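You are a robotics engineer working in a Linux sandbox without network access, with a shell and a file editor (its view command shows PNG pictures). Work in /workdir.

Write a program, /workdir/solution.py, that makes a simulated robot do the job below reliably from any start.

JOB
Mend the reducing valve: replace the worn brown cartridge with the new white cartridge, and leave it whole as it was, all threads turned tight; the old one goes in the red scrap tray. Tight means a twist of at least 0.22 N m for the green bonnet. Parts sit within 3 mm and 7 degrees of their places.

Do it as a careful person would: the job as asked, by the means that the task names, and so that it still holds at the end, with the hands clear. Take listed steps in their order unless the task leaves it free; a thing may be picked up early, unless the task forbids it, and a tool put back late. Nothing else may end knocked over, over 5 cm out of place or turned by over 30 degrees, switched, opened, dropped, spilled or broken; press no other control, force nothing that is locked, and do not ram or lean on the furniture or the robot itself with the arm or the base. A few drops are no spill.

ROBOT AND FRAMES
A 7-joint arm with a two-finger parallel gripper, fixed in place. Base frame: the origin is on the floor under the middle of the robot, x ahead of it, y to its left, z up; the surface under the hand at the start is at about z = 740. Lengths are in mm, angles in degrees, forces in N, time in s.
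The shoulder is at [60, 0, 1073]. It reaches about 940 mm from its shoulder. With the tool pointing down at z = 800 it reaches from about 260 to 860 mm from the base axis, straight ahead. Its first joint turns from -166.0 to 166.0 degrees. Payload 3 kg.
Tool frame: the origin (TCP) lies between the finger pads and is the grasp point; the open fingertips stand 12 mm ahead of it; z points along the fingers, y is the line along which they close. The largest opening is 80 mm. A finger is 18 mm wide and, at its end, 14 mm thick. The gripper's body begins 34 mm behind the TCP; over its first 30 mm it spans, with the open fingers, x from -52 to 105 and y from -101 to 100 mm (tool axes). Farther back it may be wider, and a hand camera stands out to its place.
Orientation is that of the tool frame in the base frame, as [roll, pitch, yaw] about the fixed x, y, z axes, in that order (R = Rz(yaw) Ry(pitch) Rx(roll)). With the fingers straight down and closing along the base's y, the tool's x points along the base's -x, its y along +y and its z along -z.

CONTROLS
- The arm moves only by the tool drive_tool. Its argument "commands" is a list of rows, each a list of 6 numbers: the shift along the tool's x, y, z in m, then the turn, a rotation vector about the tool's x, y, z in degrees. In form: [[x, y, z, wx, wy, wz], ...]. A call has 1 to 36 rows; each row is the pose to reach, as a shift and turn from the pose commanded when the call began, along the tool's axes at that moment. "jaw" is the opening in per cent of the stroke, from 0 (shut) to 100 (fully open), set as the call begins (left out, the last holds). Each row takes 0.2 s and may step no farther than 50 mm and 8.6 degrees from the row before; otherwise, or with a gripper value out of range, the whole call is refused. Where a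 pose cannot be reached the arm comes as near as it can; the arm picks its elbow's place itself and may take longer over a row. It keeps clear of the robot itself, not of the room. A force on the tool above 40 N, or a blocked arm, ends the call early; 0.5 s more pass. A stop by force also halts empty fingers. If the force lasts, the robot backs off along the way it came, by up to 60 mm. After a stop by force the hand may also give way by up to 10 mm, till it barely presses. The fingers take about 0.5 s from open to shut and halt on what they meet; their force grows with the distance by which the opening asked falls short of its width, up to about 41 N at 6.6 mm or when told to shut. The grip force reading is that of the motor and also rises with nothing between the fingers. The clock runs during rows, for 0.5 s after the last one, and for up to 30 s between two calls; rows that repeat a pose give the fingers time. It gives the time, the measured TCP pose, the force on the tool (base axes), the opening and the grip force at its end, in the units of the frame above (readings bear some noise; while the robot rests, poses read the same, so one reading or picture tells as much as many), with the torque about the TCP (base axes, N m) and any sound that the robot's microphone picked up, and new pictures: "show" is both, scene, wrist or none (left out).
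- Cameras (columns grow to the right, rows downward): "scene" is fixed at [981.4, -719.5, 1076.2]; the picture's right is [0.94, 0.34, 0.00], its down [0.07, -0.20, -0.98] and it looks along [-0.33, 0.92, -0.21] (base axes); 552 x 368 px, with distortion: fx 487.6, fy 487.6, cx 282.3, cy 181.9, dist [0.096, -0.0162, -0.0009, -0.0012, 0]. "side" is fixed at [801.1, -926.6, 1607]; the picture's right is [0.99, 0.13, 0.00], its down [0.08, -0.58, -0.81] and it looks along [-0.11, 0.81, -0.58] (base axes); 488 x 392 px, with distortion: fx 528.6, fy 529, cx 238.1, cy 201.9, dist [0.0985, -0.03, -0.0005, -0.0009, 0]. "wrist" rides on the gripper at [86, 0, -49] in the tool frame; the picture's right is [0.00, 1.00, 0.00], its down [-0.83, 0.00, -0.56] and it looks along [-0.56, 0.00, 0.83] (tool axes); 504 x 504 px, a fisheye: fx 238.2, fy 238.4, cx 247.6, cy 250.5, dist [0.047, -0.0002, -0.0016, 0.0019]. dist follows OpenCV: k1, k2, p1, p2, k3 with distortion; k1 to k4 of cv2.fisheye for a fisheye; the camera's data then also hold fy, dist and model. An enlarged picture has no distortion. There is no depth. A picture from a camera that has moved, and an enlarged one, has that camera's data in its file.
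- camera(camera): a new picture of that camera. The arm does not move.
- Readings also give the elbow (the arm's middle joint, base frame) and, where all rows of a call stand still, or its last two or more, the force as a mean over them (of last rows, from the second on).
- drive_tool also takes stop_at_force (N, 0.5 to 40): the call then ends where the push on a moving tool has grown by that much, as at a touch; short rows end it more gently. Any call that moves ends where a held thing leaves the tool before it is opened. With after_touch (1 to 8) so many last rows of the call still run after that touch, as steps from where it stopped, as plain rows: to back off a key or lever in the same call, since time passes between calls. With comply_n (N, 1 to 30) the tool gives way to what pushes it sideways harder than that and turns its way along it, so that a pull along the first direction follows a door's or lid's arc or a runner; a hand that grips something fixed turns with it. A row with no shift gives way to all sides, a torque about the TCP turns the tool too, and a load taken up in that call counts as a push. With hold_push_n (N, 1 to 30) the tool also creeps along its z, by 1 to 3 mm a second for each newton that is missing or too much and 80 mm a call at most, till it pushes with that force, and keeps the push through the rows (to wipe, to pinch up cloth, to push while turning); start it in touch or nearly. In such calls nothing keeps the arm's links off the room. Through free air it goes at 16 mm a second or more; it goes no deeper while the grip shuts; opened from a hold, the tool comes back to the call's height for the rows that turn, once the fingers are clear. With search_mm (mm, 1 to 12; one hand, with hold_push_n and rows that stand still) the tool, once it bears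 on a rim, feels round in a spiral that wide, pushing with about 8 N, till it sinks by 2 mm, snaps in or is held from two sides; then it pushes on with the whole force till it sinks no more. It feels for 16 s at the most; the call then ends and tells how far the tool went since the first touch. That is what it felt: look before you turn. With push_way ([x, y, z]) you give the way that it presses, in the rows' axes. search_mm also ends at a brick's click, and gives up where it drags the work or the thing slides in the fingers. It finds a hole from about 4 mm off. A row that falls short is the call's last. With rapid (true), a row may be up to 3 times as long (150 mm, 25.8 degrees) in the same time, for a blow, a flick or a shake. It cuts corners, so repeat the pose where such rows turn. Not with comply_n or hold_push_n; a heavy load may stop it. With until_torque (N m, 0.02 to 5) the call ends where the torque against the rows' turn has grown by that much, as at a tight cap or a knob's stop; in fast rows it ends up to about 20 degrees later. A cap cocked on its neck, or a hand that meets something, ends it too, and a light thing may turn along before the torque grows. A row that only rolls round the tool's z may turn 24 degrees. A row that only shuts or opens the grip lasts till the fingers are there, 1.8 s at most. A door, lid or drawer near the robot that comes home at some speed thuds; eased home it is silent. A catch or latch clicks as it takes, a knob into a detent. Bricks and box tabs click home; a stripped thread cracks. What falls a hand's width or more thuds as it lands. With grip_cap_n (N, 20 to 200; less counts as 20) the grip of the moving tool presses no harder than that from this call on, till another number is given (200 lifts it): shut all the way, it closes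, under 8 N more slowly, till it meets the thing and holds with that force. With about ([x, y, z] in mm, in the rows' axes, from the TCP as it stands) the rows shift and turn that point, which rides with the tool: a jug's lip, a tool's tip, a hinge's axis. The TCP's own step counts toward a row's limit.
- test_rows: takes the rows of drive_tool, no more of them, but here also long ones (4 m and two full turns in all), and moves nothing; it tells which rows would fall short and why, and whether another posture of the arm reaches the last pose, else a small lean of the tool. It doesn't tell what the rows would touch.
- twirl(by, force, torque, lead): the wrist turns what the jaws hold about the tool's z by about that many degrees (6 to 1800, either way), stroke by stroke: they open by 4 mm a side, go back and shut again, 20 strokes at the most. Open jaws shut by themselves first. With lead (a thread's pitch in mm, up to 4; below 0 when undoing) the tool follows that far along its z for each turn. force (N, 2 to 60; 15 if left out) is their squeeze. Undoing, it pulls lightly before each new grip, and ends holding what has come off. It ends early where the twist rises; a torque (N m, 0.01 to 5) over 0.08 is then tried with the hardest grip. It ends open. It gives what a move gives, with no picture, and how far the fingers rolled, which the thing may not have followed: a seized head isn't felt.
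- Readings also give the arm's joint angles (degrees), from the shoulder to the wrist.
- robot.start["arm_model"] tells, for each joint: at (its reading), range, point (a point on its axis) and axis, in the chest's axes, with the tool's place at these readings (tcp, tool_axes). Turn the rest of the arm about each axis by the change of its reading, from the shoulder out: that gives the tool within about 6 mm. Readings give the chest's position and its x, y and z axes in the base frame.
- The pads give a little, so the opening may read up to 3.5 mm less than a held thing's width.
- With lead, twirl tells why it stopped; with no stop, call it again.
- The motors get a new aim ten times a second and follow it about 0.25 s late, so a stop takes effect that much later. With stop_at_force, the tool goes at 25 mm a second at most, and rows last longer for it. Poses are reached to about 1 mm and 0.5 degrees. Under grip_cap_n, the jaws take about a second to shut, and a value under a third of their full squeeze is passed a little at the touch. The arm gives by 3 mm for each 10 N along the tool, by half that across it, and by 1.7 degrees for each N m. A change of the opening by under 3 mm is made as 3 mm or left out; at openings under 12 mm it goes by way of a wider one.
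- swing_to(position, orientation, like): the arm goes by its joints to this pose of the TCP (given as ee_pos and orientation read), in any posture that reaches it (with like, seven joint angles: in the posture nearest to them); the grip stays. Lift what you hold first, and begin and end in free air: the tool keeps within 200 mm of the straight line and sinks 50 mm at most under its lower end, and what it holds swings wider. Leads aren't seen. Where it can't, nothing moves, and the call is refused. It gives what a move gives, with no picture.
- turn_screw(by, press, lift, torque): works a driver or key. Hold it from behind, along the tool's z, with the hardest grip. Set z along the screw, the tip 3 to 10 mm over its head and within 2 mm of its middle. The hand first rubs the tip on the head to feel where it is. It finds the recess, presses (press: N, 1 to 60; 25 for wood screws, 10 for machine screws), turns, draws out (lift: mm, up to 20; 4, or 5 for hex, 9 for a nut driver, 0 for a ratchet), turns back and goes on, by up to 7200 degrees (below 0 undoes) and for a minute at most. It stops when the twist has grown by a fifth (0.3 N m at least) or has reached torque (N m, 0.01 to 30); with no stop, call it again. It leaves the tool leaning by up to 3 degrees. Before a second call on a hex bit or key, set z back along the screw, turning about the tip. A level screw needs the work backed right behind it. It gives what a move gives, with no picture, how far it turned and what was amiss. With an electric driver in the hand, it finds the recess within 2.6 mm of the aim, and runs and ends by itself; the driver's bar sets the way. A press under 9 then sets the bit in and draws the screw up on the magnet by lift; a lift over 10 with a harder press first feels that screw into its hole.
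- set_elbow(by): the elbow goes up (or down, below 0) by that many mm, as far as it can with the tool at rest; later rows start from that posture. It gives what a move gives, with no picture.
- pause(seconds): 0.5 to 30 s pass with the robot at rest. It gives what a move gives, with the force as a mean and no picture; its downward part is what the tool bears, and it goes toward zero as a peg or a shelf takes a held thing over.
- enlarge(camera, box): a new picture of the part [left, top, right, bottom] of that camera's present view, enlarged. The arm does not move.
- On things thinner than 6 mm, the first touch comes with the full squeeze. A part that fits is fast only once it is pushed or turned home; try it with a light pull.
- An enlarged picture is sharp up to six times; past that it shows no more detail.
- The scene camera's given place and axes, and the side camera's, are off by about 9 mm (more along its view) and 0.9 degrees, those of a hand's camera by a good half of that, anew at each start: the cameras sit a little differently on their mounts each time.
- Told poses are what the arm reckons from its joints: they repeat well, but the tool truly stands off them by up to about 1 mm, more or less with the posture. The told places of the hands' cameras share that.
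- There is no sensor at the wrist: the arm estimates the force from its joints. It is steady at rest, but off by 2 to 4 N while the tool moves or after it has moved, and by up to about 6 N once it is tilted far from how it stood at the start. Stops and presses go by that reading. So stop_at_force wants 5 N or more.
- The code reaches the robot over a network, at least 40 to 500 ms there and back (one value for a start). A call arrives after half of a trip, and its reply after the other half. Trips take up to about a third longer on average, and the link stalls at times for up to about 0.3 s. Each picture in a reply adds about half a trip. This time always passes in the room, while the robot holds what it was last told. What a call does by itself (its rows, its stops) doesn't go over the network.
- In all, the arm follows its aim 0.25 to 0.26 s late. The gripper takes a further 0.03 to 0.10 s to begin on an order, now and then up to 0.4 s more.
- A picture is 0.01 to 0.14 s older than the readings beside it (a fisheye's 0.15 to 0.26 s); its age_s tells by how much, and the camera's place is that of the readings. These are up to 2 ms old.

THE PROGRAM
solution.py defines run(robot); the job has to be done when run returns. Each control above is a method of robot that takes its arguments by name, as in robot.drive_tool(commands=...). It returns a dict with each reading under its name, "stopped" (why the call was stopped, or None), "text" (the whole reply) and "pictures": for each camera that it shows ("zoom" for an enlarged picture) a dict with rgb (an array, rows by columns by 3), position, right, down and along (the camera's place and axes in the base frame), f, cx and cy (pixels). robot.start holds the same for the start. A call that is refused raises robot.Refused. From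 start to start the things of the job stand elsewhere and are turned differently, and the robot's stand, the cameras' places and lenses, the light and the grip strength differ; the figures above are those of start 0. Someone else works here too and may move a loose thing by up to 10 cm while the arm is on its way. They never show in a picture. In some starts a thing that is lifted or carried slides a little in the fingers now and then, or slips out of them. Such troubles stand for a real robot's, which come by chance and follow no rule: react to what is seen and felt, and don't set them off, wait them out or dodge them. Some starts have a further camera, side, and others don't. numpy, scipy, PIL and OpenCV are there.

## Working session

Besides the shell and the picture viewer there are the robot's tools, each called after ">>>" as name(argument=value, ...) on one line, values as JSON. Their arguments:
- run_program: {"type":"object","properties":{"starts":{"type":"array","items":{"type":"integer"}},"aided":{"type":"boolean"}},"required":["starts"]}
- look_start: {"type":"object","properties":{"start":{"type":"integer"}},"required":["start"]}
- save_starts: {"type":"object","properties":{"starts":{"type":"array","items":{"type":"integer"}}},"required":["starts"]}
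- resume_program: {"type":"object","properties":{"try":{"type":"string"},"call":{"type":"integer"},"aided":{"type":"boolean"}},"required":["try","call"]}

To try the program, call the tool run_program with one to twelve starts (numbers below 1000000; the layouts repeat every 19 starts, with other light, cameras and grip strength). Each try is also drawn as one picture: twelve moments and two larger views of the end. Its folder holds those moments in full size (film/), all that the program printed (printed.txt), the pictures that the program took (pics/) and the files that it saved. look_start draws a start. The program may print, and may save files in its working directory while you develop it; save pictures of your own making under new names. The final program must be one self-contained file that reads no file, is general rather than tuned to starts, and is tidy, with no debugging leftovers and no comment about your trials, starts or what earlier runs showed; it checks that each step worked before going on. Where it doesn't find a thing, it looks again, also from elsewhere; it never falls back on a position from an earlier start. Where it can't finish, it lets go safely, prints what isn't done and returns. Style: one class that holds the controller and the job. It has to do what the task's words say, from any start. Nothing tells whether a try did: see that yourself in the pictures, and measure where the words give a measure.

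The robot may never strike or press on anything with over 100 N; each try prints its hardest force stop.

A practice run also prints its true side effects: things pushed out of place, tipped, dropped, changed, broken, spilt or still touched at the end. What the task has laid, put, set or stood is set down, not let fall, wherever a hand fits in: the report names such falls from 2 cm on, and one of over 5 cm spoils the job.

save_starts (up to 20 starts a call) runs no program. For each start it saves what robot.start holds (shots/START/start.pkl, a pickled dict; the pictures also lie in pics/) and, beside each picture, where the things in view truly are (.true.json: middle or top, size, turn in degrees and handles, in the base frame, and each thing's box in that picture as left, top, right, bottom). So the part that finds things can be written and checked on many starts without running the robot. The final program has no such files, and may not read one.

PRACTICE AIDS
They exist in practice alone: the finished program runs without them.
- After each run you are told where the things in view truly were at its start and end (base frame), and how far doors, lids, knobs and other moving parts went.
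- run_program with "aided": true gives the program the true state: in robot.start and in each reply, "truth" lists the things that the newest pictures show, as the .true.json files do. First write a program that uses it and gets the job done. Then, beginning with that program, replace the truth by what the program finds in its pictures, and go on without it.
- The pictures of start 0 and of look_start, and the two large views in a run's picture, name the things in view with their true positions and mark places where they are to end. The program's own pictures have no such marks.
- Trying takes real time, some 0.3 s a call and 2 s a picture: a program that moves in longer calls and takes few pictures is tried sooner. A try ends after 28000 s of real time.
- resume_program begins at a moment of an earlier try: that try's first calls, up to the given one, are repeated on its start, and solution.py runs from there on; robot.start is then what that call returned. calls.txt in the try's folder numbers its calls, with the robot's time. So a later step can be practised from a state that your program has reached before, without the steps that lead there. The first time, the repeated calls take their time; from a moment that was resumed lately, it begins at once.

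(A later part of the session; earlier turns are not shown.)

```bash
cd /workdir; sed -n 830,1230p src.py
```

```text
        if self.apart(self.valve, before) > 0:
            self.measure_valve()
        return views

    def measure_valve(self, views=None):
        """Take the valve's axis from views all round; tell whether it was seen."""
        middle = self.point(self.valve, max(self.stack_top() - 40, 70))
        foot, score = self.locate(views or self.look_round(middle, 120, 85), self.valve_shape(), self.point(self.valve))
        seen = score > 0.4 and abs(foot[2] - self.floor) < 2.5
        self.valve = foot[:2] if seen else self.valve
        return seen

    def check_valve(self):
        """Make sure, from where the hand is, that the valve is where it was."""
        shape = self.valve_shape()
        view = self.zoom(self.point(self.valve, max(np.vstack(shape.profiles)[:, 1].max() - 35, 72)), 100)
        foot, score = self.locate([view], shape, self.point(self.valve))
        if score < 0.25 or self.apart(foot, self.valve) > 2.5:
            before, pose = self.valve, (self.pos, self.yaw, self.lean)
            if not self.measure_valve():
                self.survey()
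            if self.apart(self.valve, before) > 3:
                raise RuntimeError('the valve has been moved')
            self.travel(*pose)

    # ---- finding parts

    def sightings(self, views, part):
        """Points on the table or the valve that show the part's colour, the likeliest first."""
        levels = 0.6 * min(part.height, 2 * part.radius + 10) + np.array([0, 25, 55])
        charts = np.array([self.chart(views, part.colour, level, 7) for level in levels]) * self.table
        charts[1:] *= 0.8 * (self.apart(self.grid, self.valve) < 130)
        known = [(*other.foot[:2], other.radius) for other in self.parts.values() if other.foot is not None]
        if self.first_views is None:
            charts *= 0.1 + self.chart(views, 'dark', 22, 14)
            known = self.obstacles()[:, :3]
        else:
            usual = np.array([self.chart(self.first_views, part.colour, level, 7) for level in levels])
            charts = np.maximum(charts - 1.2 * usual, 0.1 * charts)
        taken = np.zeros_like(self.table)
        for post in np.array(known):
            taken |= self.apart(self.grid, post) < post[2] + 8
        charts[:, taken] *= 0.1
        points = []
        while len(points) < 4 and charts.max() > 0.02:
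            level = charts.max(axis=(1, 2)).argmax()
            points.append(self.point(self.peak(charts[level])[0], levels[level]))
            charts[:, self.apart(self.grid, points[-1]) < 20 + part.size / 2] = 0
        return points

    def examine(self, part, middle):
        """(score, foot, axis) of the part, from a close look at a point; standing where it should counts extra."""
        views = self.look_round(middle, part.size + 55, max(part.size / 2 + 40, 60))
        score, foot, axis = self.any_pose(views, part, middle)
        if abs(foot[2] - self.floor) < 2.5 and self.slope(axis) < 5:
            return score + 0.1, self.point(foot), UP
        if self.apart(middle, self.valve) < 5 and part.name not in ('new', 'worn', 'bonnet'):
            self.measure_valve(views)
        return score + 0.1 * self.on_seat(part, foot, axis), foot, axis

    def find(self, part, views=None):
        """Search for a part: where it should be, then wherever its colour shows and on top of the valve."""
        best = (0, None, UP) if part.hint is None else self.examine(part, part.hint)
        for lookout, enough in zip(LOOKOUTS, (SURE, SURE - 0.04, SURE - 0.08)):
            points = self.sightings(views or self.survey(lookout), part) if best[0] < SURE else []
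            for point in [*points[:2], self.point(self.valve, part.seat + part.height / 2), *points[2:]]:
                if best[0] < SURE:
                    best = max(best, self.examine(part, point), key=lambda pose: pose[0])
            if best[0] >= enough:
                part.foot, part.axis, part.hint = *best[1:], None
                return
            views = part.hint = None
        raise LookupError(f'the {part.label} was not found')

    def confirm(self, part, yaw, lean=0.0):
        """Correct a loose part's place by a look from right above; it counts as lost if it is not there."""
        for _ in range(3):
            middle = part.foot + part.axis * part.height / 2
            self.hover(middle + (part.size / 2 + 35) * UP, yaw, lean, min(part.width + PLAY + 10, 80))
            foot, score = self.locate([self.zoom(middle, part.size + 40)], part, part.foot, part.axis)
            if score < 0.27:
                part.foot, part.hint = None, middle
                raise RuntimeError(f'the {part.label} is not at its place')
            moved, part.foot = self.apart(foot, part.foot), foot
            if moved < 4:
                return

    def on_seat(self, part, foot, axis):
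        over = foot[2] - self.floor - part.seat
        return (self.apart(foot + axis * part.height / 2, self.valve) < 2.8 and self.slope(axis) < 5
                and -2.5 < over < (2.5 if part.fit == 'loose' else part.entry))

    def astray(self, part):
        """Whether a loose part is anywhere but in its place: the tray for the worn one, else upright on the board."""
        middle = part.foot + part.axis * part.height / 2
        if part.name == 'worn':
            return self.apart(middle, self.tray) > 45 or part.foot[2] + self.underside(part, part.axis) > self.floor + 9
        return self.slope(part.axis) > 5 or part.foot[2] > self.floor + 2.5 or self.apart(middle, self.valve) < 70

    # ---- handling parts

    def take(self, part, grasp):
        """Sink over a part whose pose is known, feeling for what may be in the way, and grip it."""
        foot, axis, pos, yaw, lean = part.foot, part.axis, part.foot + grasp.offset, grasp.yaw, grasp.lean
        self.hover(pos, yaw, lean, grasp.opening)
        self.line_up(self.pos, yaw, lean)
        above, part.foot, part.hint = self.pos[2], None, foot + axis * part.height / 2
        blocked = self.lower(pos[2], slow=4 if grasp.rating > 4 and not lean else 200) and self.pos[2] > pos[2] + 3
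        if blocked or not self.grip(part, grasp.width if grasp.square else None):
            self.jaws(grasp.opening)
            self.rise(above - self.pos[2], step=8)
            raise RuntimeError(f'the fingers missed the {part.label}')
        rot, part.hint, part.missed, self.snapped = self.tool_axes(yaw, lean), None, [], False
        tilt = self.nearest_turn(lean + grasp.square * self.heading((axis @ self.axes(yaw))[::-2]), 0)
        # Square jaws centre the part and turn its axis into their plane.
        foot, axis = np.array([foot - self.tcp, axis]) @ rot * [1, not grasp.square, 1]
        self.hold = Record(foot=foot, axis=axis / np.linalg.norm(axis), lean=tilt, origin=(pos, yaw, lean),
                           proper=grasp.proper and abs(tilt) < 5)

    def pick(self, part):
        """Take a loose part up, from wherever it lies."""
        grasp = self.best_grasp(part, self.obstacles(skip=part))
        if grasp.rating == -np.inf:
            raise LookupError(f'the {part.label} lies out of reach')
        part.missed.append(np.array([grasp.yaw, grasp.lean]))
        on_valve = self.apart(part.foot, self.valve) < 25 and part.foot[2] > self.floor + 50
        if not on_valve:
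            self.confirm(part, grasp.yaw, grasp.lean)
        screwed = (part.fit == 'thread' and self.on_seat(part, part.foot, part.axis)
                   and part.foot[2] < self.floor + part.seat + THREAD - 1.5)
        self.take(part, grasp)
        if screwed:
            self.unscrew()
        self.rise(22, step=2 if on_valve else 8)
        if on_valve:
            self.rise(self.carry_pose(self.point(self.valve, self.stack_top() + 16), self.yaw, self.lean)[0][2]
                      - self.pos[2], step=8)

    def pull_off(self, part):
        """Take the topmost part off the valve."""
        self.hover(self.point(self.valve, self.stack_top() + 42), self.azimuth(self.valve) + 45, 0, part.width + PLAY)
        self.check_valve()
        self.stack.pop()
        part.foot, part.axis = self.point(self.valve, part.seat), UP
        self.pick(part)

    def set_down(self, ground, yaw, lean):
        """Lower the held part onto that point until it touches, and let go."""
        part, (pos, *_) = self.held, self.carry_pose(ground, yaw, lean)
        self.hover(pos + 35 * UP, yaw, lean)
        if not self.lower(pos[2] - 18, slow=28) or self.pos[2] > pos[2] + 12:
            self.rise(50)
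            self.room[self.apart(self.grid, ground) < 40] = 0
            raise RuntimeError(f'the {part.label} found no level ground')
        self.release()
        self.rise(ground[2] + part.size + 25 - self.pos[2], step=12)
        if self.slope(self.tool_axes(yaw, lean) @ self.hold.axis) > 4:
            part.hint = ground + min(part.height, 2 * part.radius) / 2 * UP
        else:
            part.foot, part.axis = ground, UP
            self.confirm(part, yaw, lean)

    def standing_lean(self, ground):
        """The lean that brings the held part nearest to upright with the hand clear of the ground."""
        for lean in np.linspace(np.clip(self.hold.lean, -65, 45), 0, 30):
            pos = self.carry_pose(ground, 0, lean)[0]
            pos[2] = max(pos[2], ground[2] + FINGERTIP + 2)
            if self.clearance(pos, 0, lean, self.opening, np.zeros((0, 4))) > 10:
                break
        slope = self.hold.lean - lean
        topples = 25 < abs(slope) < 90 and self.held.height > 2.5 * self.held.radius
        return self.hold.lean - 90 * np.sign(slope) if topples else lean

    def room_at(self, ground, lean, posts):
        """(room, yaw) of the best way to set the held part down on that point."""
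        def room(yaw, lean, loaded=False):
            reached = self.reachable(pos, yaw, lean)
            return self.clearance(pos, yaw, lean, self.opening + PLAY, posts, loaded) if reached else -np.inf

        best, slope = (-np.inf, 0), self.hold.lean - lean
        for yaw in self.azimuth(ground) + np.array(sorted(range(-90, 181, 15), key=lambda turn: abs(turn - 45))):
            pos = self.carry_pose(ground, yaw, lean)[0]
            pos[2] = max(pos[2], ground[2] + FINGERTIP + 5)
            gap = room(yaw, lean, loaded=True)
            if gap > best[0] and abs(slope) > 25:   # left lying, it has to be taken again from the side of its top
                same, opposite = (min(LEANS), max(LEANS))[::1 if slope > 0 else -1]
                gap = min(gap, max(3, room(yaw, same), room(yaw - 180, opposite), room(yaw + 180, opposite)))
            best = (gap, yaw) if gap > best[0] else best
            if best[0] >= 16:
                break
        return best

    def park(self):
        """Stand the held part on a bare spot near the valve, where it is in the way of no other."""
        part, new, posts = self.held, self.parts['new'], self.obstacles()
        lean = self.standing_lean(self.point(self.valve))
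        spread = part.radius if self.hold.proper else part.size / 2 + 15
        places, room = self.grid[::5, ::5].reshape(-1, 2), self.room[::5, ::5].ravel()
        usable = (np.abs(self.apart(places, SHOULDER) - 560) < REACH - 570) & (room > part.radius + 8)
        places, room = places[usable], room[usable]
        apart = (self.apart(places[:, None], posts) - posts[:, 2]).min(1) - spread
        cost = self.apart(places, self.valve) - 2 * np.minimum(room - spread, 45) - 2 * np.minimum(apart, 45)
        best = (2, None, None)
        for place in [places[index] for index in np.argsort(cost) if apart[index] > 10]:
            room, yaw = self.room_at(self.point(place), lean, posts)
            if room > best[0] and new.foot is not None:
                around = np.vstack([self.obstacles(skip=new), [*place, part.radius, self.floor + part.height]])
                ratings = [self.best_grasp(new, some).rating for some in (around, around[:-1])]
                room -= 3 * (ratings[1] - ratings[0])
            best = (room, place, yaw) if room > best[0] else best
            if best[0] >= 16:
                break
        if best[1] is None:
            raise RuntimeError(f'there is no room to set the {part.label} down')
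        self.shaken = True
        self.set_down(self.point(best[1]), best[2], lean)

    def scrap(self):
        """Put the held part into the tray, with a look at where that is before and after."""
        self.look_at_tray()
        posts, ground = self.obstacles(), self.point(self.tray, 4)
        lean = self.standing_lean(self.point(self.tray, -26))
        self.set_down(ground, self.room_at(ground, lean, posts[self.apart(posts, ground) > 1])[1], lean)
        self.look_at_tray()

    def stroke(self, turn, step=20.0, **options):
        """Turn the held bonnet, following its thread; a positive turn undoes it."""
        shares = np.arange(1, np.ceil(abs(turn) / step) + 1) / np.ceil(abs(turn) / step)
        return self.drive([(self.pos + share * turn / 360 * PITCH * UP, self.yaw + share * turn, 0.0)
                           for share in [*shares, 1]], **options)

    def regrip(self, yaw):
        """Take the bonnet on its thread again at another yaw; gives the place that it draws the hand to."""
        bonnet, height = self.held, self.pos[2]
        self.release()
        self.follow([[*self.valve, height, turn, 0] for turn in (self.yaw, yaw)])
        if not self.grip(bonnet, bonnet.width):
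            bonnet.hint = self.point(self.valve, bonnet.seat + bonnet.height / 2)
            self.jaws(bonnet.width + PLAY)
            raise RuntimeError('the fingers missed the bonnet on its thread')
        return self.tcp[:2]

    def recentre(self, gripped):
        """Half a turn carries the hand round the thread's axis, which thus lies midway."""
        self.valve = self.valve + 0.5 * ((gripped + self.tcp[:2]) / 2 - self.valve)

    def unscrew(self):
        """Turn the bonnet until it lifts off."""
        for done in range(210, int(THREAD / PITCH + 2) * 360, 210):
            gripped, ease = self.regrip(self.azimuth(self.valve) - 60), 30 * (done == 210)
            if ease and not self.stroke(ease, step=3) or not self.stroke(210 - ease):
                break
            height = self.pos[2]
            if done < THREAD / PITCH * 360:
                self.recentre(gripped)
            elif self.lower(height + 10, force=8, slow=0):
                self.go([*self.pos[:2], height])
            else:
                return
        self.let_go()
        raise RuntimeError('the bonnet does not come off its thread')

    def screw_home(self, left):
        """Turn the bonnet down, by about that many degrees; tell whether the twist showed it to be tight."""
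        idle = [0.0]
        for _ in range(10):
            first = self.azimuth(self.valve) + 150
            gripped, fast = self.regrip(first), np.clip(left - 80, 0, 210)
            free = not fast or self.stroke(-fast, until_torque=TWIST + 0.1)
            idle += [self.reading['moment'][2]] * free
            free = free and (fast == 210 or self.stroke(fast - 210, step=3, until_torque=TWIST - 0.06))
            left -= first - self.yaw
            if free:
                self.recentre(gripped)
                continue
            for _ in range(12):
                self.stroke(-1.5)
                if self.reading['moment'][2] - np.median(idle) > TWIST:
                    return True
        return False

    def seat(self, part):
        """Lower the held part onto the valve and let go once it is guided; after a miss, try a little aside."""
        yaw, over = self.azimuth(self.valve) + 45, self.stack_top()
        self.travel(*self.carry_pose(self.point(self.valve, over + 16), yaw))
        self.check_valve()
        aim = self.valve + self.spring_offset * (part.name == 'cup')
        for aside in ((0, 0), (1.5, 0), (-1.5, 0), (0, 1.5), (0, -1.5)):
            self.look_at_hold()
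            self.line_up(*self.carry_pose(self.point(aim + self.axes(yaw)[:2, :2] @ aside, over + 5), yaw))
            home = self.carry_pose(self.point(aim, part.seat), yaw)[0][2]
            # The thread draws the bonnet in hard, so that is let go just over it.
            depth, force = {'loose': (5, 7), 'thread': (-2 * THREAD, 7)}.get(part.fit, (12, 25))
            self.lower(home - depth, force, slow=100)
            if self.pos[2] < home + part.entry:
                self.release()
                part.hint = self.point(aim, part.seat + part.height / 2 + THREAD * (part.fit == 'thread'))
                return
            self.rise(self.carry_pose(self.point(aim, over + 16), yaw)[0][2] - self.pos[2], step=4)
        self.park()
        raise RuntimeError(f'the {part.label} did not go onto the valve')

    def press(self, part):
        """Push a part home with the fingertips; tell whether it is down."""
        home = self.point(self.valve, part.seat + part.height + FINGERTIP)
        self.hover(home + (part.entry + 15) * UP, self.azimuth(self.valve) + 45, opening=0)
        for force in (28, 34, 39):
            self.lower(home[2] - 16, force, slow=part.foot[2] - self.floor - part.seat + 20, step=1.2)
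            over = self.tcp[2] - home[2]
            self.rise(10)
            if abs(over) < 1.2 and (self.snapped or part.fit != 'snap'):
                break
        return abs(over) < 2

    def secure(self, part):
        """Make fast a part that sits on its seat, and count it as fitted."""
        middle, over = self.point(self.valve, part.seat + part.height / 2), part.foot[2] - self.floor - part.seat
        self.spring_offset = part.foot[:2] + part.axis[:2] * part.height - self.valve
        done = part.fit in ('loose', 'thread') or self.press(part)
        if part.fit == 'thread':
            part.foot, part.axis = self.point(self.valve, part.seat + over), UP
            self.take(part, self.best_grasp(part, self.obstacles(skip=part)))
            done = self.screw_home(THREAD / PITCH * 360 * (over > THREAD - 2))
            self.release()
            score, foot, _ = self.examine(part, middle)
            done = done and score > 0.35 and foot[2] < self.floor + part.seat + 2.5
        part.foot, part.hint = None, None if done else middle
        if not done:
            raise RuntimeError(f'the {part.label} is not home')
        self.stack.append(part)
        self.shaken = False

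    # ---- the job

    def step(self):
        """Do what the state of things asks for next; tell whether there was anything left to do."""
        worn, top = self.parts['worn'], self.stack[-1] if self.stack else None
        missing = [self.parts[name] for name in ['new'] + ABOVE_CARTRIDGE][len(self.stack):]
        due = missing[0] if missing and worn not in self.stack else None
        loose = [part for part in self.parts.values() if part not in self.stack and part is not self.held]
        lost = [part for part in loose if part.foot is None]
        astray = [part for part in loose if part.foot is not None and self.astray(part)]
        if self.held is worn:
            self.scrap()
        elif self.held:
            self.seat(due) if self.held is due and self.hold.proper and not lost else self.park()
        elif lost:
            self.find(lost[0])
        elif due and self.on_seat(due, due.foot, due.axis):
            self.secure(due)
        elif astray:
            self.pick(max(astray, key=lambda part: part.foot[2]))
        elif worn in self.stack:
            self.pull_off(top)
        elif self.shaken and top and top.name in WOBBLY:
            self.stack.pop().hint = self.point(self.valve, top.seat + top.height / 2)
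        elif due:
            self.pick(due)
        else:
            return False
        return True

    def work(self):
        """Take the valve apart and put it together again, one step after the other and over setbacks."""
        setbacks = 0
        for _ in range(150):
            try:
                if not self.step():
                    return
            except (RuntimeError, self.robot.Refused) as setback:
                print(f'Setback: {setback}.')
                self.shaken, setbacks = True, setbacks + 1
                if setbacks > 14:
                    raise
        raise RuntimeError('the job makes no headway')

    def withdraw(self):
        """Put what is still held back where it came from, and lift the hand clear."""
        try:
            if self.held:
                self.hover(*self.hold.origin)
                self.let_go()
            self.rise(self.floor + 280 - self.pos[2])
        except (RuntimeError, self.robot.Refused) as failure:
            print(f'The hand could not be lifted clear: {failure}.')

    def run(self):
        try:
            self.explore()
            self.work()
            print('Done: the new cartridge is in, the valve is whole and tight, and the worn one is in the tray.')
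        except Exception as failure:
            left = [part.label for part in self.parts.values() if (part in self.stack) == (part.name == 'worn')]
            print(f'Not done, as {failure}. Not yet in place: {", ".join(left)}.')
        self.withdraw()


def run(robot):
    ValveRepair(robot).run()
```

```bash
cd /workdir; cat dev/y3.py; cat dev/debug.py; cat dev/lg.sh; ls runs | tail -12
```

```text
class Drop(Debug):
    """Dev harness: lays chosen parts on their side at random places."""
    def __init__(s,robot):
        super().__init__(robot); s.rng=np.random.default_rng(int(abs(np.sum(robot.start['joint angles']))*1000)+SEED); s.left=dict(TIMES)
    def drop(s):
        p=s.held; s.left[p.name]-=1; r=s.rng; posts=s.obstacles()
        for _ in range(400):
            way=s.axes(r.uniform(0,360))[:2,0]; d=r.uniform(70,200); place=s.valve+way*d
            if s.read_chart(s.table,np.array([[place,place+way*70,place+[70,0],place-[70,0],place+[0,70],place-[0,70]]])).min()>.9 and 380<s.apart(place,SHOULDER)<720 and (s.apart(posts,place)-posts[:,2]).min()>p.size/2: break
        yaw=s.azimuth(place)+r.uniform(-20,110); lean=r.choice([-60,-50,42])
        s.log('DROP',p.name,place,'foot 0 d %.0f lean %d'%(d,lean))
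        s.hover(s.carry_pose(s.point(place,r.uniform(20,40)),yaw,lean)[0],yaw,lean); s.jaws(p.width+20)
        p.foot=None; p.hint=s.point(s.pos,p.height/2); s.robot.pause(seconds=2); s.rise(30)
        raise RuntimeError('harness drop')
    def park(s):
        if s.left.get(s.held.name) and s.hold.proper: s.drop()
        super().park()
    def seat(s,part):
        if s.left.get(part.name): s.drop()
        super().seat(part)
    def work(s):
        row=0
        for _ in range(400):
            try:
                if not s.step(): return
            except RuntimeError as e:
                row=0 if 'harness' in str(e) else row+1; s.shaken=True
                if row>7: raise
JOB=Drop; SEED=0; TIMES=dict(spring=2,bonnet=1)


import time as _t, traceback as _tb, pickle as _pk
np.set_printoptions(precision=1,suppress=True,linewidth=200)
TN=dict(worn='worn brown cartridge',new='white cartridge',slip='blue slip ring',spring='steel spring',cup='brass spring cup',bonnet='green bonnet',scale='yellow scale ring',knob='red setting knob',body='reducing valve body',tray='red scrap tray',leaflet='leaflet')
class Spy:
    def __init__(s,r,log):
        s.r=r; s.start=r.start; s.Refused=r.Refused; s.T={}; s.n=0; s.log=log; s.t=0; s.fresh=set(); s.last=None
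    def __getattr__(s,name):
        f=getattr(s.r,name)
        def g(**kw):
            o=f(**kw); s.n+=1; s.t=o.get('time',s.t)
            if o.get('truth'): s.fresh=set()
            for t in o.get('truth') or []:
                if 'centre' not in t: continue
                old=s.T.get(t['name']); s.T[t['name']]=t; s.fresh.add(t['name'])
                if old and t['name'] in (TN['body'],TN['tray'],TN['leaflet']) and (np.abs(np.subtract(old['centre'],t['centre'])).max()>1 or abs(old['yaw']-t['yaw'])>1): s.log('!! MOVED',t['name'],old['centre'],old['yaw'],t['centre'],t['yaw'])
            heard=[l for l in o['text'].split('\n') if 'heard' in l or 'out of reach' in l]
            if name=='drive_tool' and (o['stopped'] or heard or 'until_torque' in kw):
                s.log('   drive',{k:v for k,v in kw.items() if k!='commands'},len(kw['commands']),o['ee_pos'],o['orientation'],'F',o['force'],'M',o['moment'],'gap',o['finger_gap'],o['finger_force'],(o['stopped'] or '')[8:75],heard)
            return o
        return g
def _slim(v): return Record(**{k:x for k,x in vars(v).items() if k not in('lab','edges','stripes')})
class Debug(ValveRepair):
    def __init__(s,robot):
        s.f=open('log.txt','w'); s.k=0
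        super().__init__(Spy(robot,s.log))
    def log(s,*a): print('%3d %4.0f'%(s.robot.n,s.robot.t),*a,file=s.f,flush=True)
    def tr(s,name):
        t=s.robot.T.get(TN[name])
        if not t: return None
        return np.array([*t['centre'][:2],t['foot_top_z'][0]]),t['tilt'],TN[name] in s.robot.fresh
    def trs(s,name,est=None):
        t=s.tr(name)
        if t is None: return ''
        return 'true %s tilt %s%s'%(t[0],t[1],'' if t[2] else ' (old)')+('' if est is None else ' ERR %s'%(est-t[0]))
    def est(s,part,foot,axis):
        return np.array([*(foot+axis*part.height/2)[:2],foot[2]+s.underside(part,axis)])
    def fit(s,views,profiles,pose,*a,**k):
        v,sc=super().fit(views,profiles,pose,*a,**k)
        s.lastfit=(views,profiles,pose(v),sc); return v,sc
    def keep(s,tag):
        views,profiles,(foot,axes,mount),sc=s.lastfit
        ims=[]
        for i,view in enumerate(views):
            im=view.rgb.copy(); P,_=s.outline(view,profiles,foot,axes)
            if len(P):
                for u in s.project(view,foot+P@axes.T,mount)[::2]: cv2.circle(im,(int(u[0]*16),int(u[1]*16)),12,(0,255,255),-1,cv2.LINE_AA,4)
            ims.append(cv2.resize(im,(500,500)))
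        cv2.imwrite('f%03d_%s.jpg'%(s.robot.n,tag),np.hstack(ims)[...,::-1])
    def solve_mount(s,views):
        ok=super().solve_mount(views); s.log('mount',s.mount,ok,'score %.2f'%s.lastfit[3],s.trs('body',s.point(s.valve))); return ok
    def calibrate(s):
        r=super().calibrate(); s.log('calibrated',r,'floor %.1f'%s.floor); return r
    def locate(s,views,profiles,foot,axis=UP,*a,**k):
        r=super().locate(views,profiles,foot,axis,*a,**k)
        names=[n for n,p in s.parts.items() if p is profiles] or ['body']
        e=r[0] if names[0]=='body' else s.est(s.parts[names[0]],r[0],axis)
        s.log(' locate',names[0],len(views),r[0],'shift',r[0]-foot,'score %.2f'%r[1],s.trs(names[0],e)); s.keep(names[0]); return r
    def any_pose(s,views,part,middle):
        t0=_t.process_time(); sc,foot,axis=r=super().any_pose(views,part,middle)
        s.log(' pose',part.name,'at',middle,'->',foot,'slope %.0f head %.0f score %.2f'%(s.slope(axis),s.heading(axis),sc),s.trs(part.name,s.est(part,foot,axis)),'cpu %.1f'%(_t.process_time()-t0))
        s.lastfit=(views,part,(foot,s.frame(axis),None),sc); s.keep('pose_'+part.name)
        _pk.dump(dict(views=[_slim(v) for v in views],part=part.name,middle=middle,mount=s.mount,grey=s.grey,floor=s.floor,eye=s.eye,sight=s.sight,truth=s.robot.T.get(TN[part.name]),fresh=TN[part.name] in s.robot.fresh,result=r,T=dict(s.robot.T),valve=s.valve,table=np.packbits(s.table),stack=[p.name for p in s.stack]),open('e%03d_%s.pkl'%(s.robot.n,part.name),'wb'))
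        return r
    def sightings(s,views,part):
        r=super().sightings(views,part); s.log(' sightings',part.name,*r,s.trs(part.name))
        if s.first_views is not None: _pk.dump(dict(views=views,first=s.first_views,part=part.name,mount=s.mount,grey=s.grey,floor=s.floor,eye=s.eye,sight=s.sight,T=dict(s.robot.T),valve=s.valve,table=s.table,feet={n:p.foot for n,p in s.parts.items()}),open('s%03d_%s.pkl'%(s.robot.n,part.name),'wb'))
        return r
    def look_at_hold(s,*a,**k):
        h=s.hold.foot.copy(); part=s.held
        try: r=super().look_at_hold(*a,**k)
        finally:
            v=s.lastfit[0][0]; s.keep('hold_'+part.name); f,ax=s.held_pose(v.pos,v.rot)
            s.log(' hold',part.name,h,'->',s.hold.foot,'score %.2f'%s.lastfit[3],'gap',s.reading['finger_gap'],s.trs(part.name,s.est(part,f,ax)))
        return r
    def grip(s,part,width):
        r=super().grip(part,width); s.log(' grip',part.name,r,s.reading['finger_gap'],s.reading['finger_force'],'F',s.reading['force'],'off',s.tcp-s.pos,'q',s.reading['joint angles']); return r
    def stroke(s,turn,*a,**k):
        r=super().stroke(turn,*a,**k); s.log('  stroke',round(turn),r,'F',s.reading['force'],'M',s.reading['moment'],'off',s.tcp-s.pos); return r
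    def take(s,part,g):
        s.log(' take',part.name,part.foot+g.offset,'rating %.1f room %.1f yaw %.0f lean %.0f w %.1f open %.0f sq %d pr %d'%(g.rating,g.room,g.yaw,g.lean,g.width,g.opening,g.square,g.proper))
        super().take(part,g); s.log('  holds',s.hold.foot,s.hold.axis,'lean %.0f'%s.hold.lean,s.hold.proper)
def _wrap(name):
    def w(s,*a,**k):
        s.log(name.upper(),*[x.name if isinstance(x,Record) and hasattr(x,'name') else np.round(x,1) for x in a if not isinstance(x,(list,tuple)) and x is not None])
        try: return getattr(ValveRepair,name)(s,*a,**k)
        except Exception as e:
            s.log('!! in',name,type(e).__name__,e)
            if not isinstance(e,RuntimeError) and type(e) is not LookupError: s.log(_tb.format_exc())
            raise
    setattr(Debug,name,w)
for _n in ('pull_off','find','examine','pick','set_down','seat','secure','park','scrap','survey','measure_valve','let_go','press'):
    if hasattr(ValveRepair,_n): _wrap(_n)
JOB=Debug
def run(robot):
    t0=_t.time(); j=JOB(robot)
    try: j.run()
    except Exception: j.log(_tb.format_exc()); print('EXC',_tb.format_exc()[-120:]); j.robot.pause(seconds=2); j.robot.camera(camera='wrist'); j.robot.camera(camera='scene'); [j.log(n,j.trs(n)) for n in TN]
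    if len(j.stack)<7 or 'worn' in [p.name for p in j.stack]: j.robot.pause(seconds=2); j.robot.camera(camera='wrist'); j.robot.camera(camera='scene'); [j.log(n,j.trs(n)) for n in TN]
    j.log('END real %.0f cpu %.0f'%(_t.time()-t0,_t.process_time()))
#!/bin/bash
# compact log: dev/lg.sh RUN [from-call] [to-call] [width]
awk -v a=${2:-0} -v b=${3:-99999} '($1+0)>=a && ($1+0)<=b' /workdir/runs/$1/log.txt | grep -v '^ *File\|^ *[~^]\+\|^    [a-z]' | sed -E "s/ q \[.*//; s/\{'stop_at_force': ([0-9.]+)\}/touch\1/; s/in row ([0-9]+): the force on the tool changed.*; t?/r\1/; s/ +/ /g; s/\[\]//" | cut -c1-${4:-190}
030_start55
030_start56
030_start57
030_start58
031_start59
031_start60
031_start61
031_start62
031_start63
031_start64
031_start65
031_start66
```

```bash
cd /workdir; echo "== 60"; dev/lg.sh 031_start60 150 400 210 | tail -60; echo "== 61"; dev/lg.sh 031_start61 130 400 210 | head -90
```

```text
== 60
320 833 PARK
320 833 SET_DOWN [375. 237.5 748.9] 52.0 -18.0
322 845 drive touch7.0 22 [368.1, 228.5, 763.6] [-179.8, -18.0, -127.8] F [-0.1, 0.0, -0.1] M [0.15, -0.08, 0.02] gap 22.4 37.3 r12 
324 848 FIND spring
324 848 EXAMINE spring [375. 237.5 761.1]
330 858 pose spring at [375. 237.5 761.1] -> [385.3 251.4 757.6] slope 86 head -127 score 0.57 true [376. 238. 744.] tilt 90 ERR [-1.2 -0.6 1.4] cpu 8.3
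330 858 PICK spring
332 872 locate spring 1 [387.7 253.2 757.6] shift [ 2.4 1.8 -0. ] score 0.81 true [376. 238. 744.] tilt 90 ERR [1.2 1.1 1.4]
332 872 take spring [370.4 230. 764.7] rating 6.5 room 12.0 yaw 53 lean 28 w 23.4 open 43 sq 1 pr 1
336 882 grip spring True 22.4 36.9 F [-1.7, 0.6, 0.4] off [ 0. -0.3 -0.4]
336 882 holds [-22.6 0. 19.6] [ 0.8 0. -0.5] lean -58 False
337 884 PARK
337 884 SET_DOWN [400. 250. 748.9] 186.3 -57.6
338 890 drive {} 29 [395.0, 249.9, 802.6] [179.8, -37.5, 6.4] F [-1.7, 1.4, -0.7] M [0.06, -0.3, -0.09] gap 22.4 37.1 ['out of reach, approached as far as the arm can: row 24 (row 24: joint 6 at its end (1 is a
338 890 !! in set_down RuntimeError the arm was stopped on its way
338 890 !! in park RuntimeError the arm was stopped on its way
338 890 PARK
338 890 SET_DOWN [400. 250. 748.9] 186.3 -57.6
339 892 drive {} 8 [394.8, 249.6, 803.4] [179.9, -37.9, 6.3] F [-1.4, 0.3, -0.9] M [0.1, -0.28, -0.12] gap 22.4 37.2 ['out of reach, approached as far as the arm can: row 3 (row 3: joint 6 at its end (1 is at t
339 892 !! in set_down RuntimeError the arm was stopped on its way
339 892 !! in park RuntimeError the arm was stopped on its way
339 892 PARK
339 892 SET_DOWN [400. 250. 748.9] 186.3 -57.6
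340 894 drive {} 8 [395.4, 249.7, 804.8] [179.7, -38.7, 5.9] F [-1.0, 0.5, -1.0] M [0.13, -0.23, -0.08] gap 22.4 37.1 ['out of reach, approached as far as the arm can: row 3 (row 3: joint 6 at its end (1 is at 
340 894 !! in set_down RuntimeError the arm was stopped on its way
340 894 !! in park RuntimeError the arm was stopped on its way
340 894 PARK
340 894 SET_DOWN [400. 250. 748.9] 186.3 -57.6
341 896 drive {} 8 [395.5, 250.6, 806.4] [179.3, -39.5, 6.1] F [-0.2, 0.1, -0.2] M [0.21, -0.12, -0.04] gap 22.4 36.8 ['out of reach, approached as far as the arm can: row 3 (row 3: joint 6 at its end (1 is at 
341 896 !! in set_down RuntimeError the arm was stopped on its way
341 896 !! in park RuntimeError the arm was stopped on its way
341 896 PARK
341 896 SET_DOWN [400. 250. 748.9] 186.3 -57.6
342 898 drive {} 8 [395.0, 250.0, 807.9] [179.7, -39.6, 5.3] F [-1.2, -0.1, -0.4] M [0.18, -0.33, -0.19] gap 22.4 36.9 ['out of reach, approached as far as the arm can: row 3 (row 3: joint 6 at its end (1 is at
342 898 !! in set_down RuntimeError the arm was stopped on its way
342 898 !! in park RuntimeError the arm was stopped on its way
342 898 PARK
342 898 SET_DOWN [400. 250. 748.9] 186.3 -57.6
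343 900 drive {} 8 [394.5, 250.0, 809.4] [179.9, -40.1, 5.3] F [-0.9, 0.1, -0.2] M [0.09, -0.18, -0.1] gap 22.4 36.9 ['out of reach, approached as far as the arm can: row 3 (row 3: joint 6 at its end (1 is at t
343 900 !! in set_down RuntimeError the arm was stopped on its way
343 900 !! in park RuntimeError the arm was stopped on its way
343 900 PARK
343 900 SET_DOWN [400. 250. 748.9] 186.3 -57.6
344 902 drive {} 8 [394.5, 250.2, 811.2] [179.4, -41.2, 5.5] F [-2.3, 1.8, -0.4] M [0.11, -0.26, -0.22] gap 22.4 37.1 ['out of reach, approached as far as the arm can: row 3 (row 3: joint 6 at its end (1 is at 
344 902 !! in set_down RuntimeError the arm was stopped on its way
344 902 !! in park RuntimeError the arm was stopped on its way
345 908 LET_GO
346 911 drive touch7.0 12 [370.0, 229.6, 764.2] [-179.6, 27.9, -126.8] F [-1.3, 0.6, -0.5] M [0.09, -0.26, -0.11] gap 22.4 37.2 r12 
352 921 worn true [585. 192. 803.] tilt 0
352 921 new true [730. -27. 749.] tilt 0
352 921 slip true [585. 192. 830.] tilt 0
352 921 spring true [376. 238. 744.] tilt 90
352 921 cup true [575. 62. 749.] tilt 0
352 921 bonnet true [800. 83. 749.] tilt 0
352 921 scale true [651. 13. 749.] tilt 0
352 921 knob true [625. 326. 749.] tilt 0
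352 921 body true [585. 192. 749.] tilt 0
352 921 tray true [440. 388. 749.] tilt 0
352 921 leaflet true [673. 510. 749.] tilt 0 (old)
352 921 END real 1057 cpu 158
== 61
130 342 locate body 1 [525.7 253.5 749. ] shift [0.2 1.2 0. ] score 0.51 true [526. 252. 749.] tilt 0 ERR [-0.3 1.5 0. ]
130 342 PICK spring
130 342 take spring [525.5 252.3 864. ] rating 11.1 room 11.1 yaw 73 lean 0 w 23.4 open 43 sq 1 pr 1
134 350 grip spring True 24.4 32.6 F [-0.2, 0.8, 1.3] off [0. 0. 0.3]
134 350 holds [ 0. 0. 29.3] [ 0. 0. -1.] lean 0 True
136 355 DROP spring [586.1 388.3] foot 0 d 149 lean -60
138 362 drive {'jaw': np.float64(54.24999999999999)} 1 [585.5, 398.1, 993.1] [180.0, -59.9, -87.3] F [1.3, -1.1, -2.2] M [-0.19, 0.13, -0.01] gap 43.7 0.0 ['heard: thud']
140 367 FIND spring
140 367 EXAMINE spring [585.6 398.5 766.6]
146 382 pose spring at [585.6 398.5 766.5] -> [607.6 414.4 756.6] slope 42 head 42 score 0.15 true [546. 495. 744.] tilt 90 (old) ERR [ 70.2 -72.8 4.5] cpu 8.7
146 382 SURVEY
153 407 sightings spring [535. 490. 769.6] [515. 232.5 824.6] [557.5 200. 769.6] [517.5 275. 769.6] true [546. 495. 744.] tilt 90
153 407 EXAMINE spring [535. 490. 769.6]
159 424 pose spring at [535. 490. 769.6] -> [561.5 489.7 755.6] slope 85 head 156 score 0.61 true [546. 495. 744.] tilt 90 ERR [-0.4 1.9 -0.5] cpu 10.0
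159 424 PICK spring
161 446 locate spring 1 [561.5 492.4 755.6] shift [-0. 2.7 -0. ] score 0.51 true [546. 495. 744.] tilt 90 ERR [-0.4 4.6 -0.5]
161 446 take spring [545. 498.4 758.9] rating -21.8 room 3.5 yaw 59 lean 15 w 36.1 open 44 sq 0 pr 0
164 457 drive touch7.0 31 [544.6, 498.9, 763.0] [180.0, 15.0, -120.7] F [1.4, -0.1, 2.6] M [0.03, 0.19, 0.12] gap 44.0 0.1 r31 
166 461 !! in pick RuntimeError the fingers missed the spring
166 461 FIND spring
166 461 EXAMINE spring [545.6 499.6 757.1]
172 474 pose spring at [545.6 499.6 757.1] -> [560.9 488.9 754.4] slope 84 head 154 score 0.59 true [546. 495. 744.] tilt 90 ERR [-0.9 1.4 -1.8] cpu 8.9
172 474 PICK spring
174 495 locate spring 1 [563.6 492.8 754.4] shift [ 2.7 3.9 -0. ] score 0.52 true [546. 495. 744.] tilt 90 ERR [ 1.8 5.3 -1.8]
176 498 locate spring 1 [562.8 492.2 754.4] shift [-0.8 -0.6 -0. ] score 0.53 true [546. 495. 744.] tilt 90 ERR [ 1.1 4.7 -1.8]
176 498 take spring [546.6 498.8 757.6] rating -27.4 room 3.9 yaw 59 lean 15 w 36.0 open 44 sq 0 pr 0
179 509 drive touch7.0 31 [547.2, 499.1, 763.1] [179.9, 14.9, -120.6] F [1.5, -0.3, 2.6] M [0.21, 0.08, 0.07] gap 44.0 0.2 r31 
181 513 !! in pick RuntimeError the fingers missed the spring
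181 513 FIND spring
181 513 EXAMINE spring [547.1 499.7 756.2]
187 526 pose spring at [547.1 499.7 756.2] -> [560.9 489.2 754.3] slope 84 head 154 score 0.58 true [546. 495. 744.] tilt 90 ERR [-0.8 1.8 -1.8] cpu 9.0
187 526 PICK spring
189 546 locate spring 1 [558.8 487.1 754.3] shift [-2.1 -2.1 -0. ] score 0.51 true [546. 495. 744.] tilt 90 ERR [-2.9 -0.3 -1.8]
189 546 take spring [542.8 494.3 764.7] rating -32.5 room 3.4 yaw 224 lean -35 w 39.5 open 47 sq 0 pr 0
193 558 grip spring True 35.9 32.0 F [1.1, -0.9, 2.7] off [0.3 0.5 0.1]
193 558 holds [-1.2 16.5 11.9] [-0.2 -0.9 -0.3] lean -35 False
194 560 PARK
194 560 SET_DOWN [725. 287.5 749. ] 203.4 -35.0
196 571 drive touch7.0 22 [730.6, 294.3, 809.0] [-179.8, -36.2, 23.4] F [0.3, 0.0, 2.8] M [0.1, 0.14, 0.13] gap 35.9 32.2 in row 3: the arm was blocked (forearm on something outside); the c 
197 573 !! in set_down RuntimeError the spring found no level ground
197 573 !! in park RuntimeError the spring found no level ground
197 573 PARK
197 573 SET_DOWN [787.5 250. 749. ] 154.0 -35.0
199 585 drive touch7.0 22 [788.4, 250.7, 764.5] [-179.7, -35.1, -26.1] F [0.3, 0.2, -0.6] M [-0.02, -0.09, 0.24] gap 35.9 31.6 r18 
201 589 FIND spring
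201 589 EXAMINE spring [787.5 250. 761.2]
207 601 pose spring at [787.5 250. 761.2] -> [801.7 263.9 759.1] slope 87 head -118 score 0.58 true [794. 247. 744.] tilt 90 ERR [-0.5 1.5 2.9] cpu 8.7
207 601 PICK spring
209 614 locate spring 1 [802.3 264.1 759.1] shift [ 0.6 0.2 -0. ] score 0.70 true [794. 247. 744.] tilt 90 ERR [0.1 1.6 2.9]
209 614 take spring [788.6 238.6 760.6] rating 5.3 room 12.0 yaw 62 lean 0 w 23.4 open 43 sq 1 pr 1
214 624 grip spring True 22.2 31.8 F [-1.2, -0.6, 4.2] off [ 0.4 -0.1 0.4]
214 624 holds [-28.8 0. 1.9] [ 1. -0. -0.1] lean -87 False
215 626 PARK
215 626 SET_DOWN [350. 337.5 749. ] 49.3 3.0
217 638 drive touch7.0 22 [342.8, 327.4, 761.9] [-180.0, 3.0, -130.4] F [-0.4, 0.5, 0.3] M [-0.02, -0.21, 0.0] gap 22.2 32.2 in row 10: the force on the tool passed its limit at 40 N (the read 
219 642 FIND spring
219 642 EXAMINE spring [350. 337.5 761.2]
225 652 pose spring at [350. 337.5 761.2] -> [360.7 350.7 759.7] slope 88 head -129 score 0.55 true [350. 335. 744.] tilt 90 ERR [-0.3 2. 3.5] cpu 9.1
225 652 PICK spring
227 667 locate spring 1 [361.7 352.2 759.7] shift [ 1. 1.5 -0. ] score 0.79 true [350. 335. 744.] tilt 90 ERR [0.8 3.5 3.5]
227 667 take spring [343.6 329.5 763.8] rating 7.1 room 12.0 yaw 51 lean 28 w 23.4 open 43 sq 1 pr 1
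231 677 drive touch7.0 28 [344.2, 330.7, 785.3] [179.7, 27.6, -128.5] F [0.4, -0.6, 1.5] M [-0.06, -0.13, 0.14] gap 42.9 0.1 ['out of reach, approached as far as the arm can: row 15 (row 15: joint 6 at its end 
233 680 !! in pick RuntimeError the fingers missed the spring
233 680 FIND spring
233 680 EXAMINE spring [350.8 338.5 760.1]
239 692 pose spring at [350.8 338.5 760.1] -> [360.2 350.8 760.8] slope 90 head -128 score 0.54 true [350. 335. 744.] tilt 90 ERR [-0.6 1.9 4.6] cpu 8.9
239 692 PICK spring
241 706 locate spring 1 [360.6 351.1 760.8] shift [ 0.4 0.3 -0. ] score 0.59 true [350. 335. 744.] tilt 90 ERR [-0.1 2.2 4.6]
241 706 take spring [342.9 328.1 762.1] rating 4.6 room 12.0 yaw 52 lean 0 w 23.4 open 43 sq 1 pr 1
246 716 grip spring True 22.6 31.9 F [0.0, 1.0, -1.0] off [ 0.6 -0.3 0.4]
246 716 holds [-28.9 0. 1.7] [ 1. -0. -0.] lean -90 False
247 718 PARK
247 718 SET_DOWN [350. 337.5 749. ] 49.3 0.5
249 725 drive touch7.0 22 [342.9, 328.9, 762.5] [-179.8, 0.5, -130.7] F [-0.7, -0.2, -0.2] M [0.07, -0.19, 0.1] gap 22.6 32.0 r11 
251 729 FIND spring
251 729 EXAMINE spring [350. 337.5 761.2]
257 740 pose spring at [350. 337.5 761.2] -> [338.9 324.1 760.4] slope 90 head 51 score 0.56 true [350. 336. 744.] tilt 90 ERR [-0.2 1.8 4.2] cpu 8.7
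257 740 PICK spring
259 752 locate spring 1 [337.5 322.9 760.4] shift [-1.3 -1.2 -0. ] score 0.65 true [350. 336. 744.] tilt 90 ERR [-1.5 0.6 4.2]
259 752 take spring [355.6 345.5 761.7] rating 3.6 room 12.0 yaw 231 lean 0 w 23.4 open 43 sq 1 pr 1
264 766 grip spring True 22.2 32.3 F [0.0, -1.0, 0.1] off [0.8 0.1 0.3]
264 766 holds [-29.6 -0. 1.6] [ 1. -0. -0.] lean -90 False
265 768 PARK
265 768 SET_DOWN [350. 337.5 749. ] 49.3 0.0
267 778 drive touch7.0 22 [342.3, 328.3, 761.9] [179.9, -0.2, -130.8] F [0.1, -0.7, 1.0] M [0.11, -0.05, 0.11] gap 22.2 32.0 r11 
269 782 FIND spring
269 782 EXAMINE spring [350. 337.5 761.2]
275 792 pose spring at [350. 337.5 761.2] -> [337.7 324.2 759.1] slope 88 head 49 score 0.54 true [350. 336. 744.] tilt 90 ERR [-0.8 1.5 2.9] cpu 8.8
275 792 PICK spring
277 804 locate spring 1 [337.1 323.6 759.1] shift [-0.6 -0.6 0. ] score 0.69 true [350. 336. 744.] tilt 90 ERR [-1.4 0.9 2.9]
```

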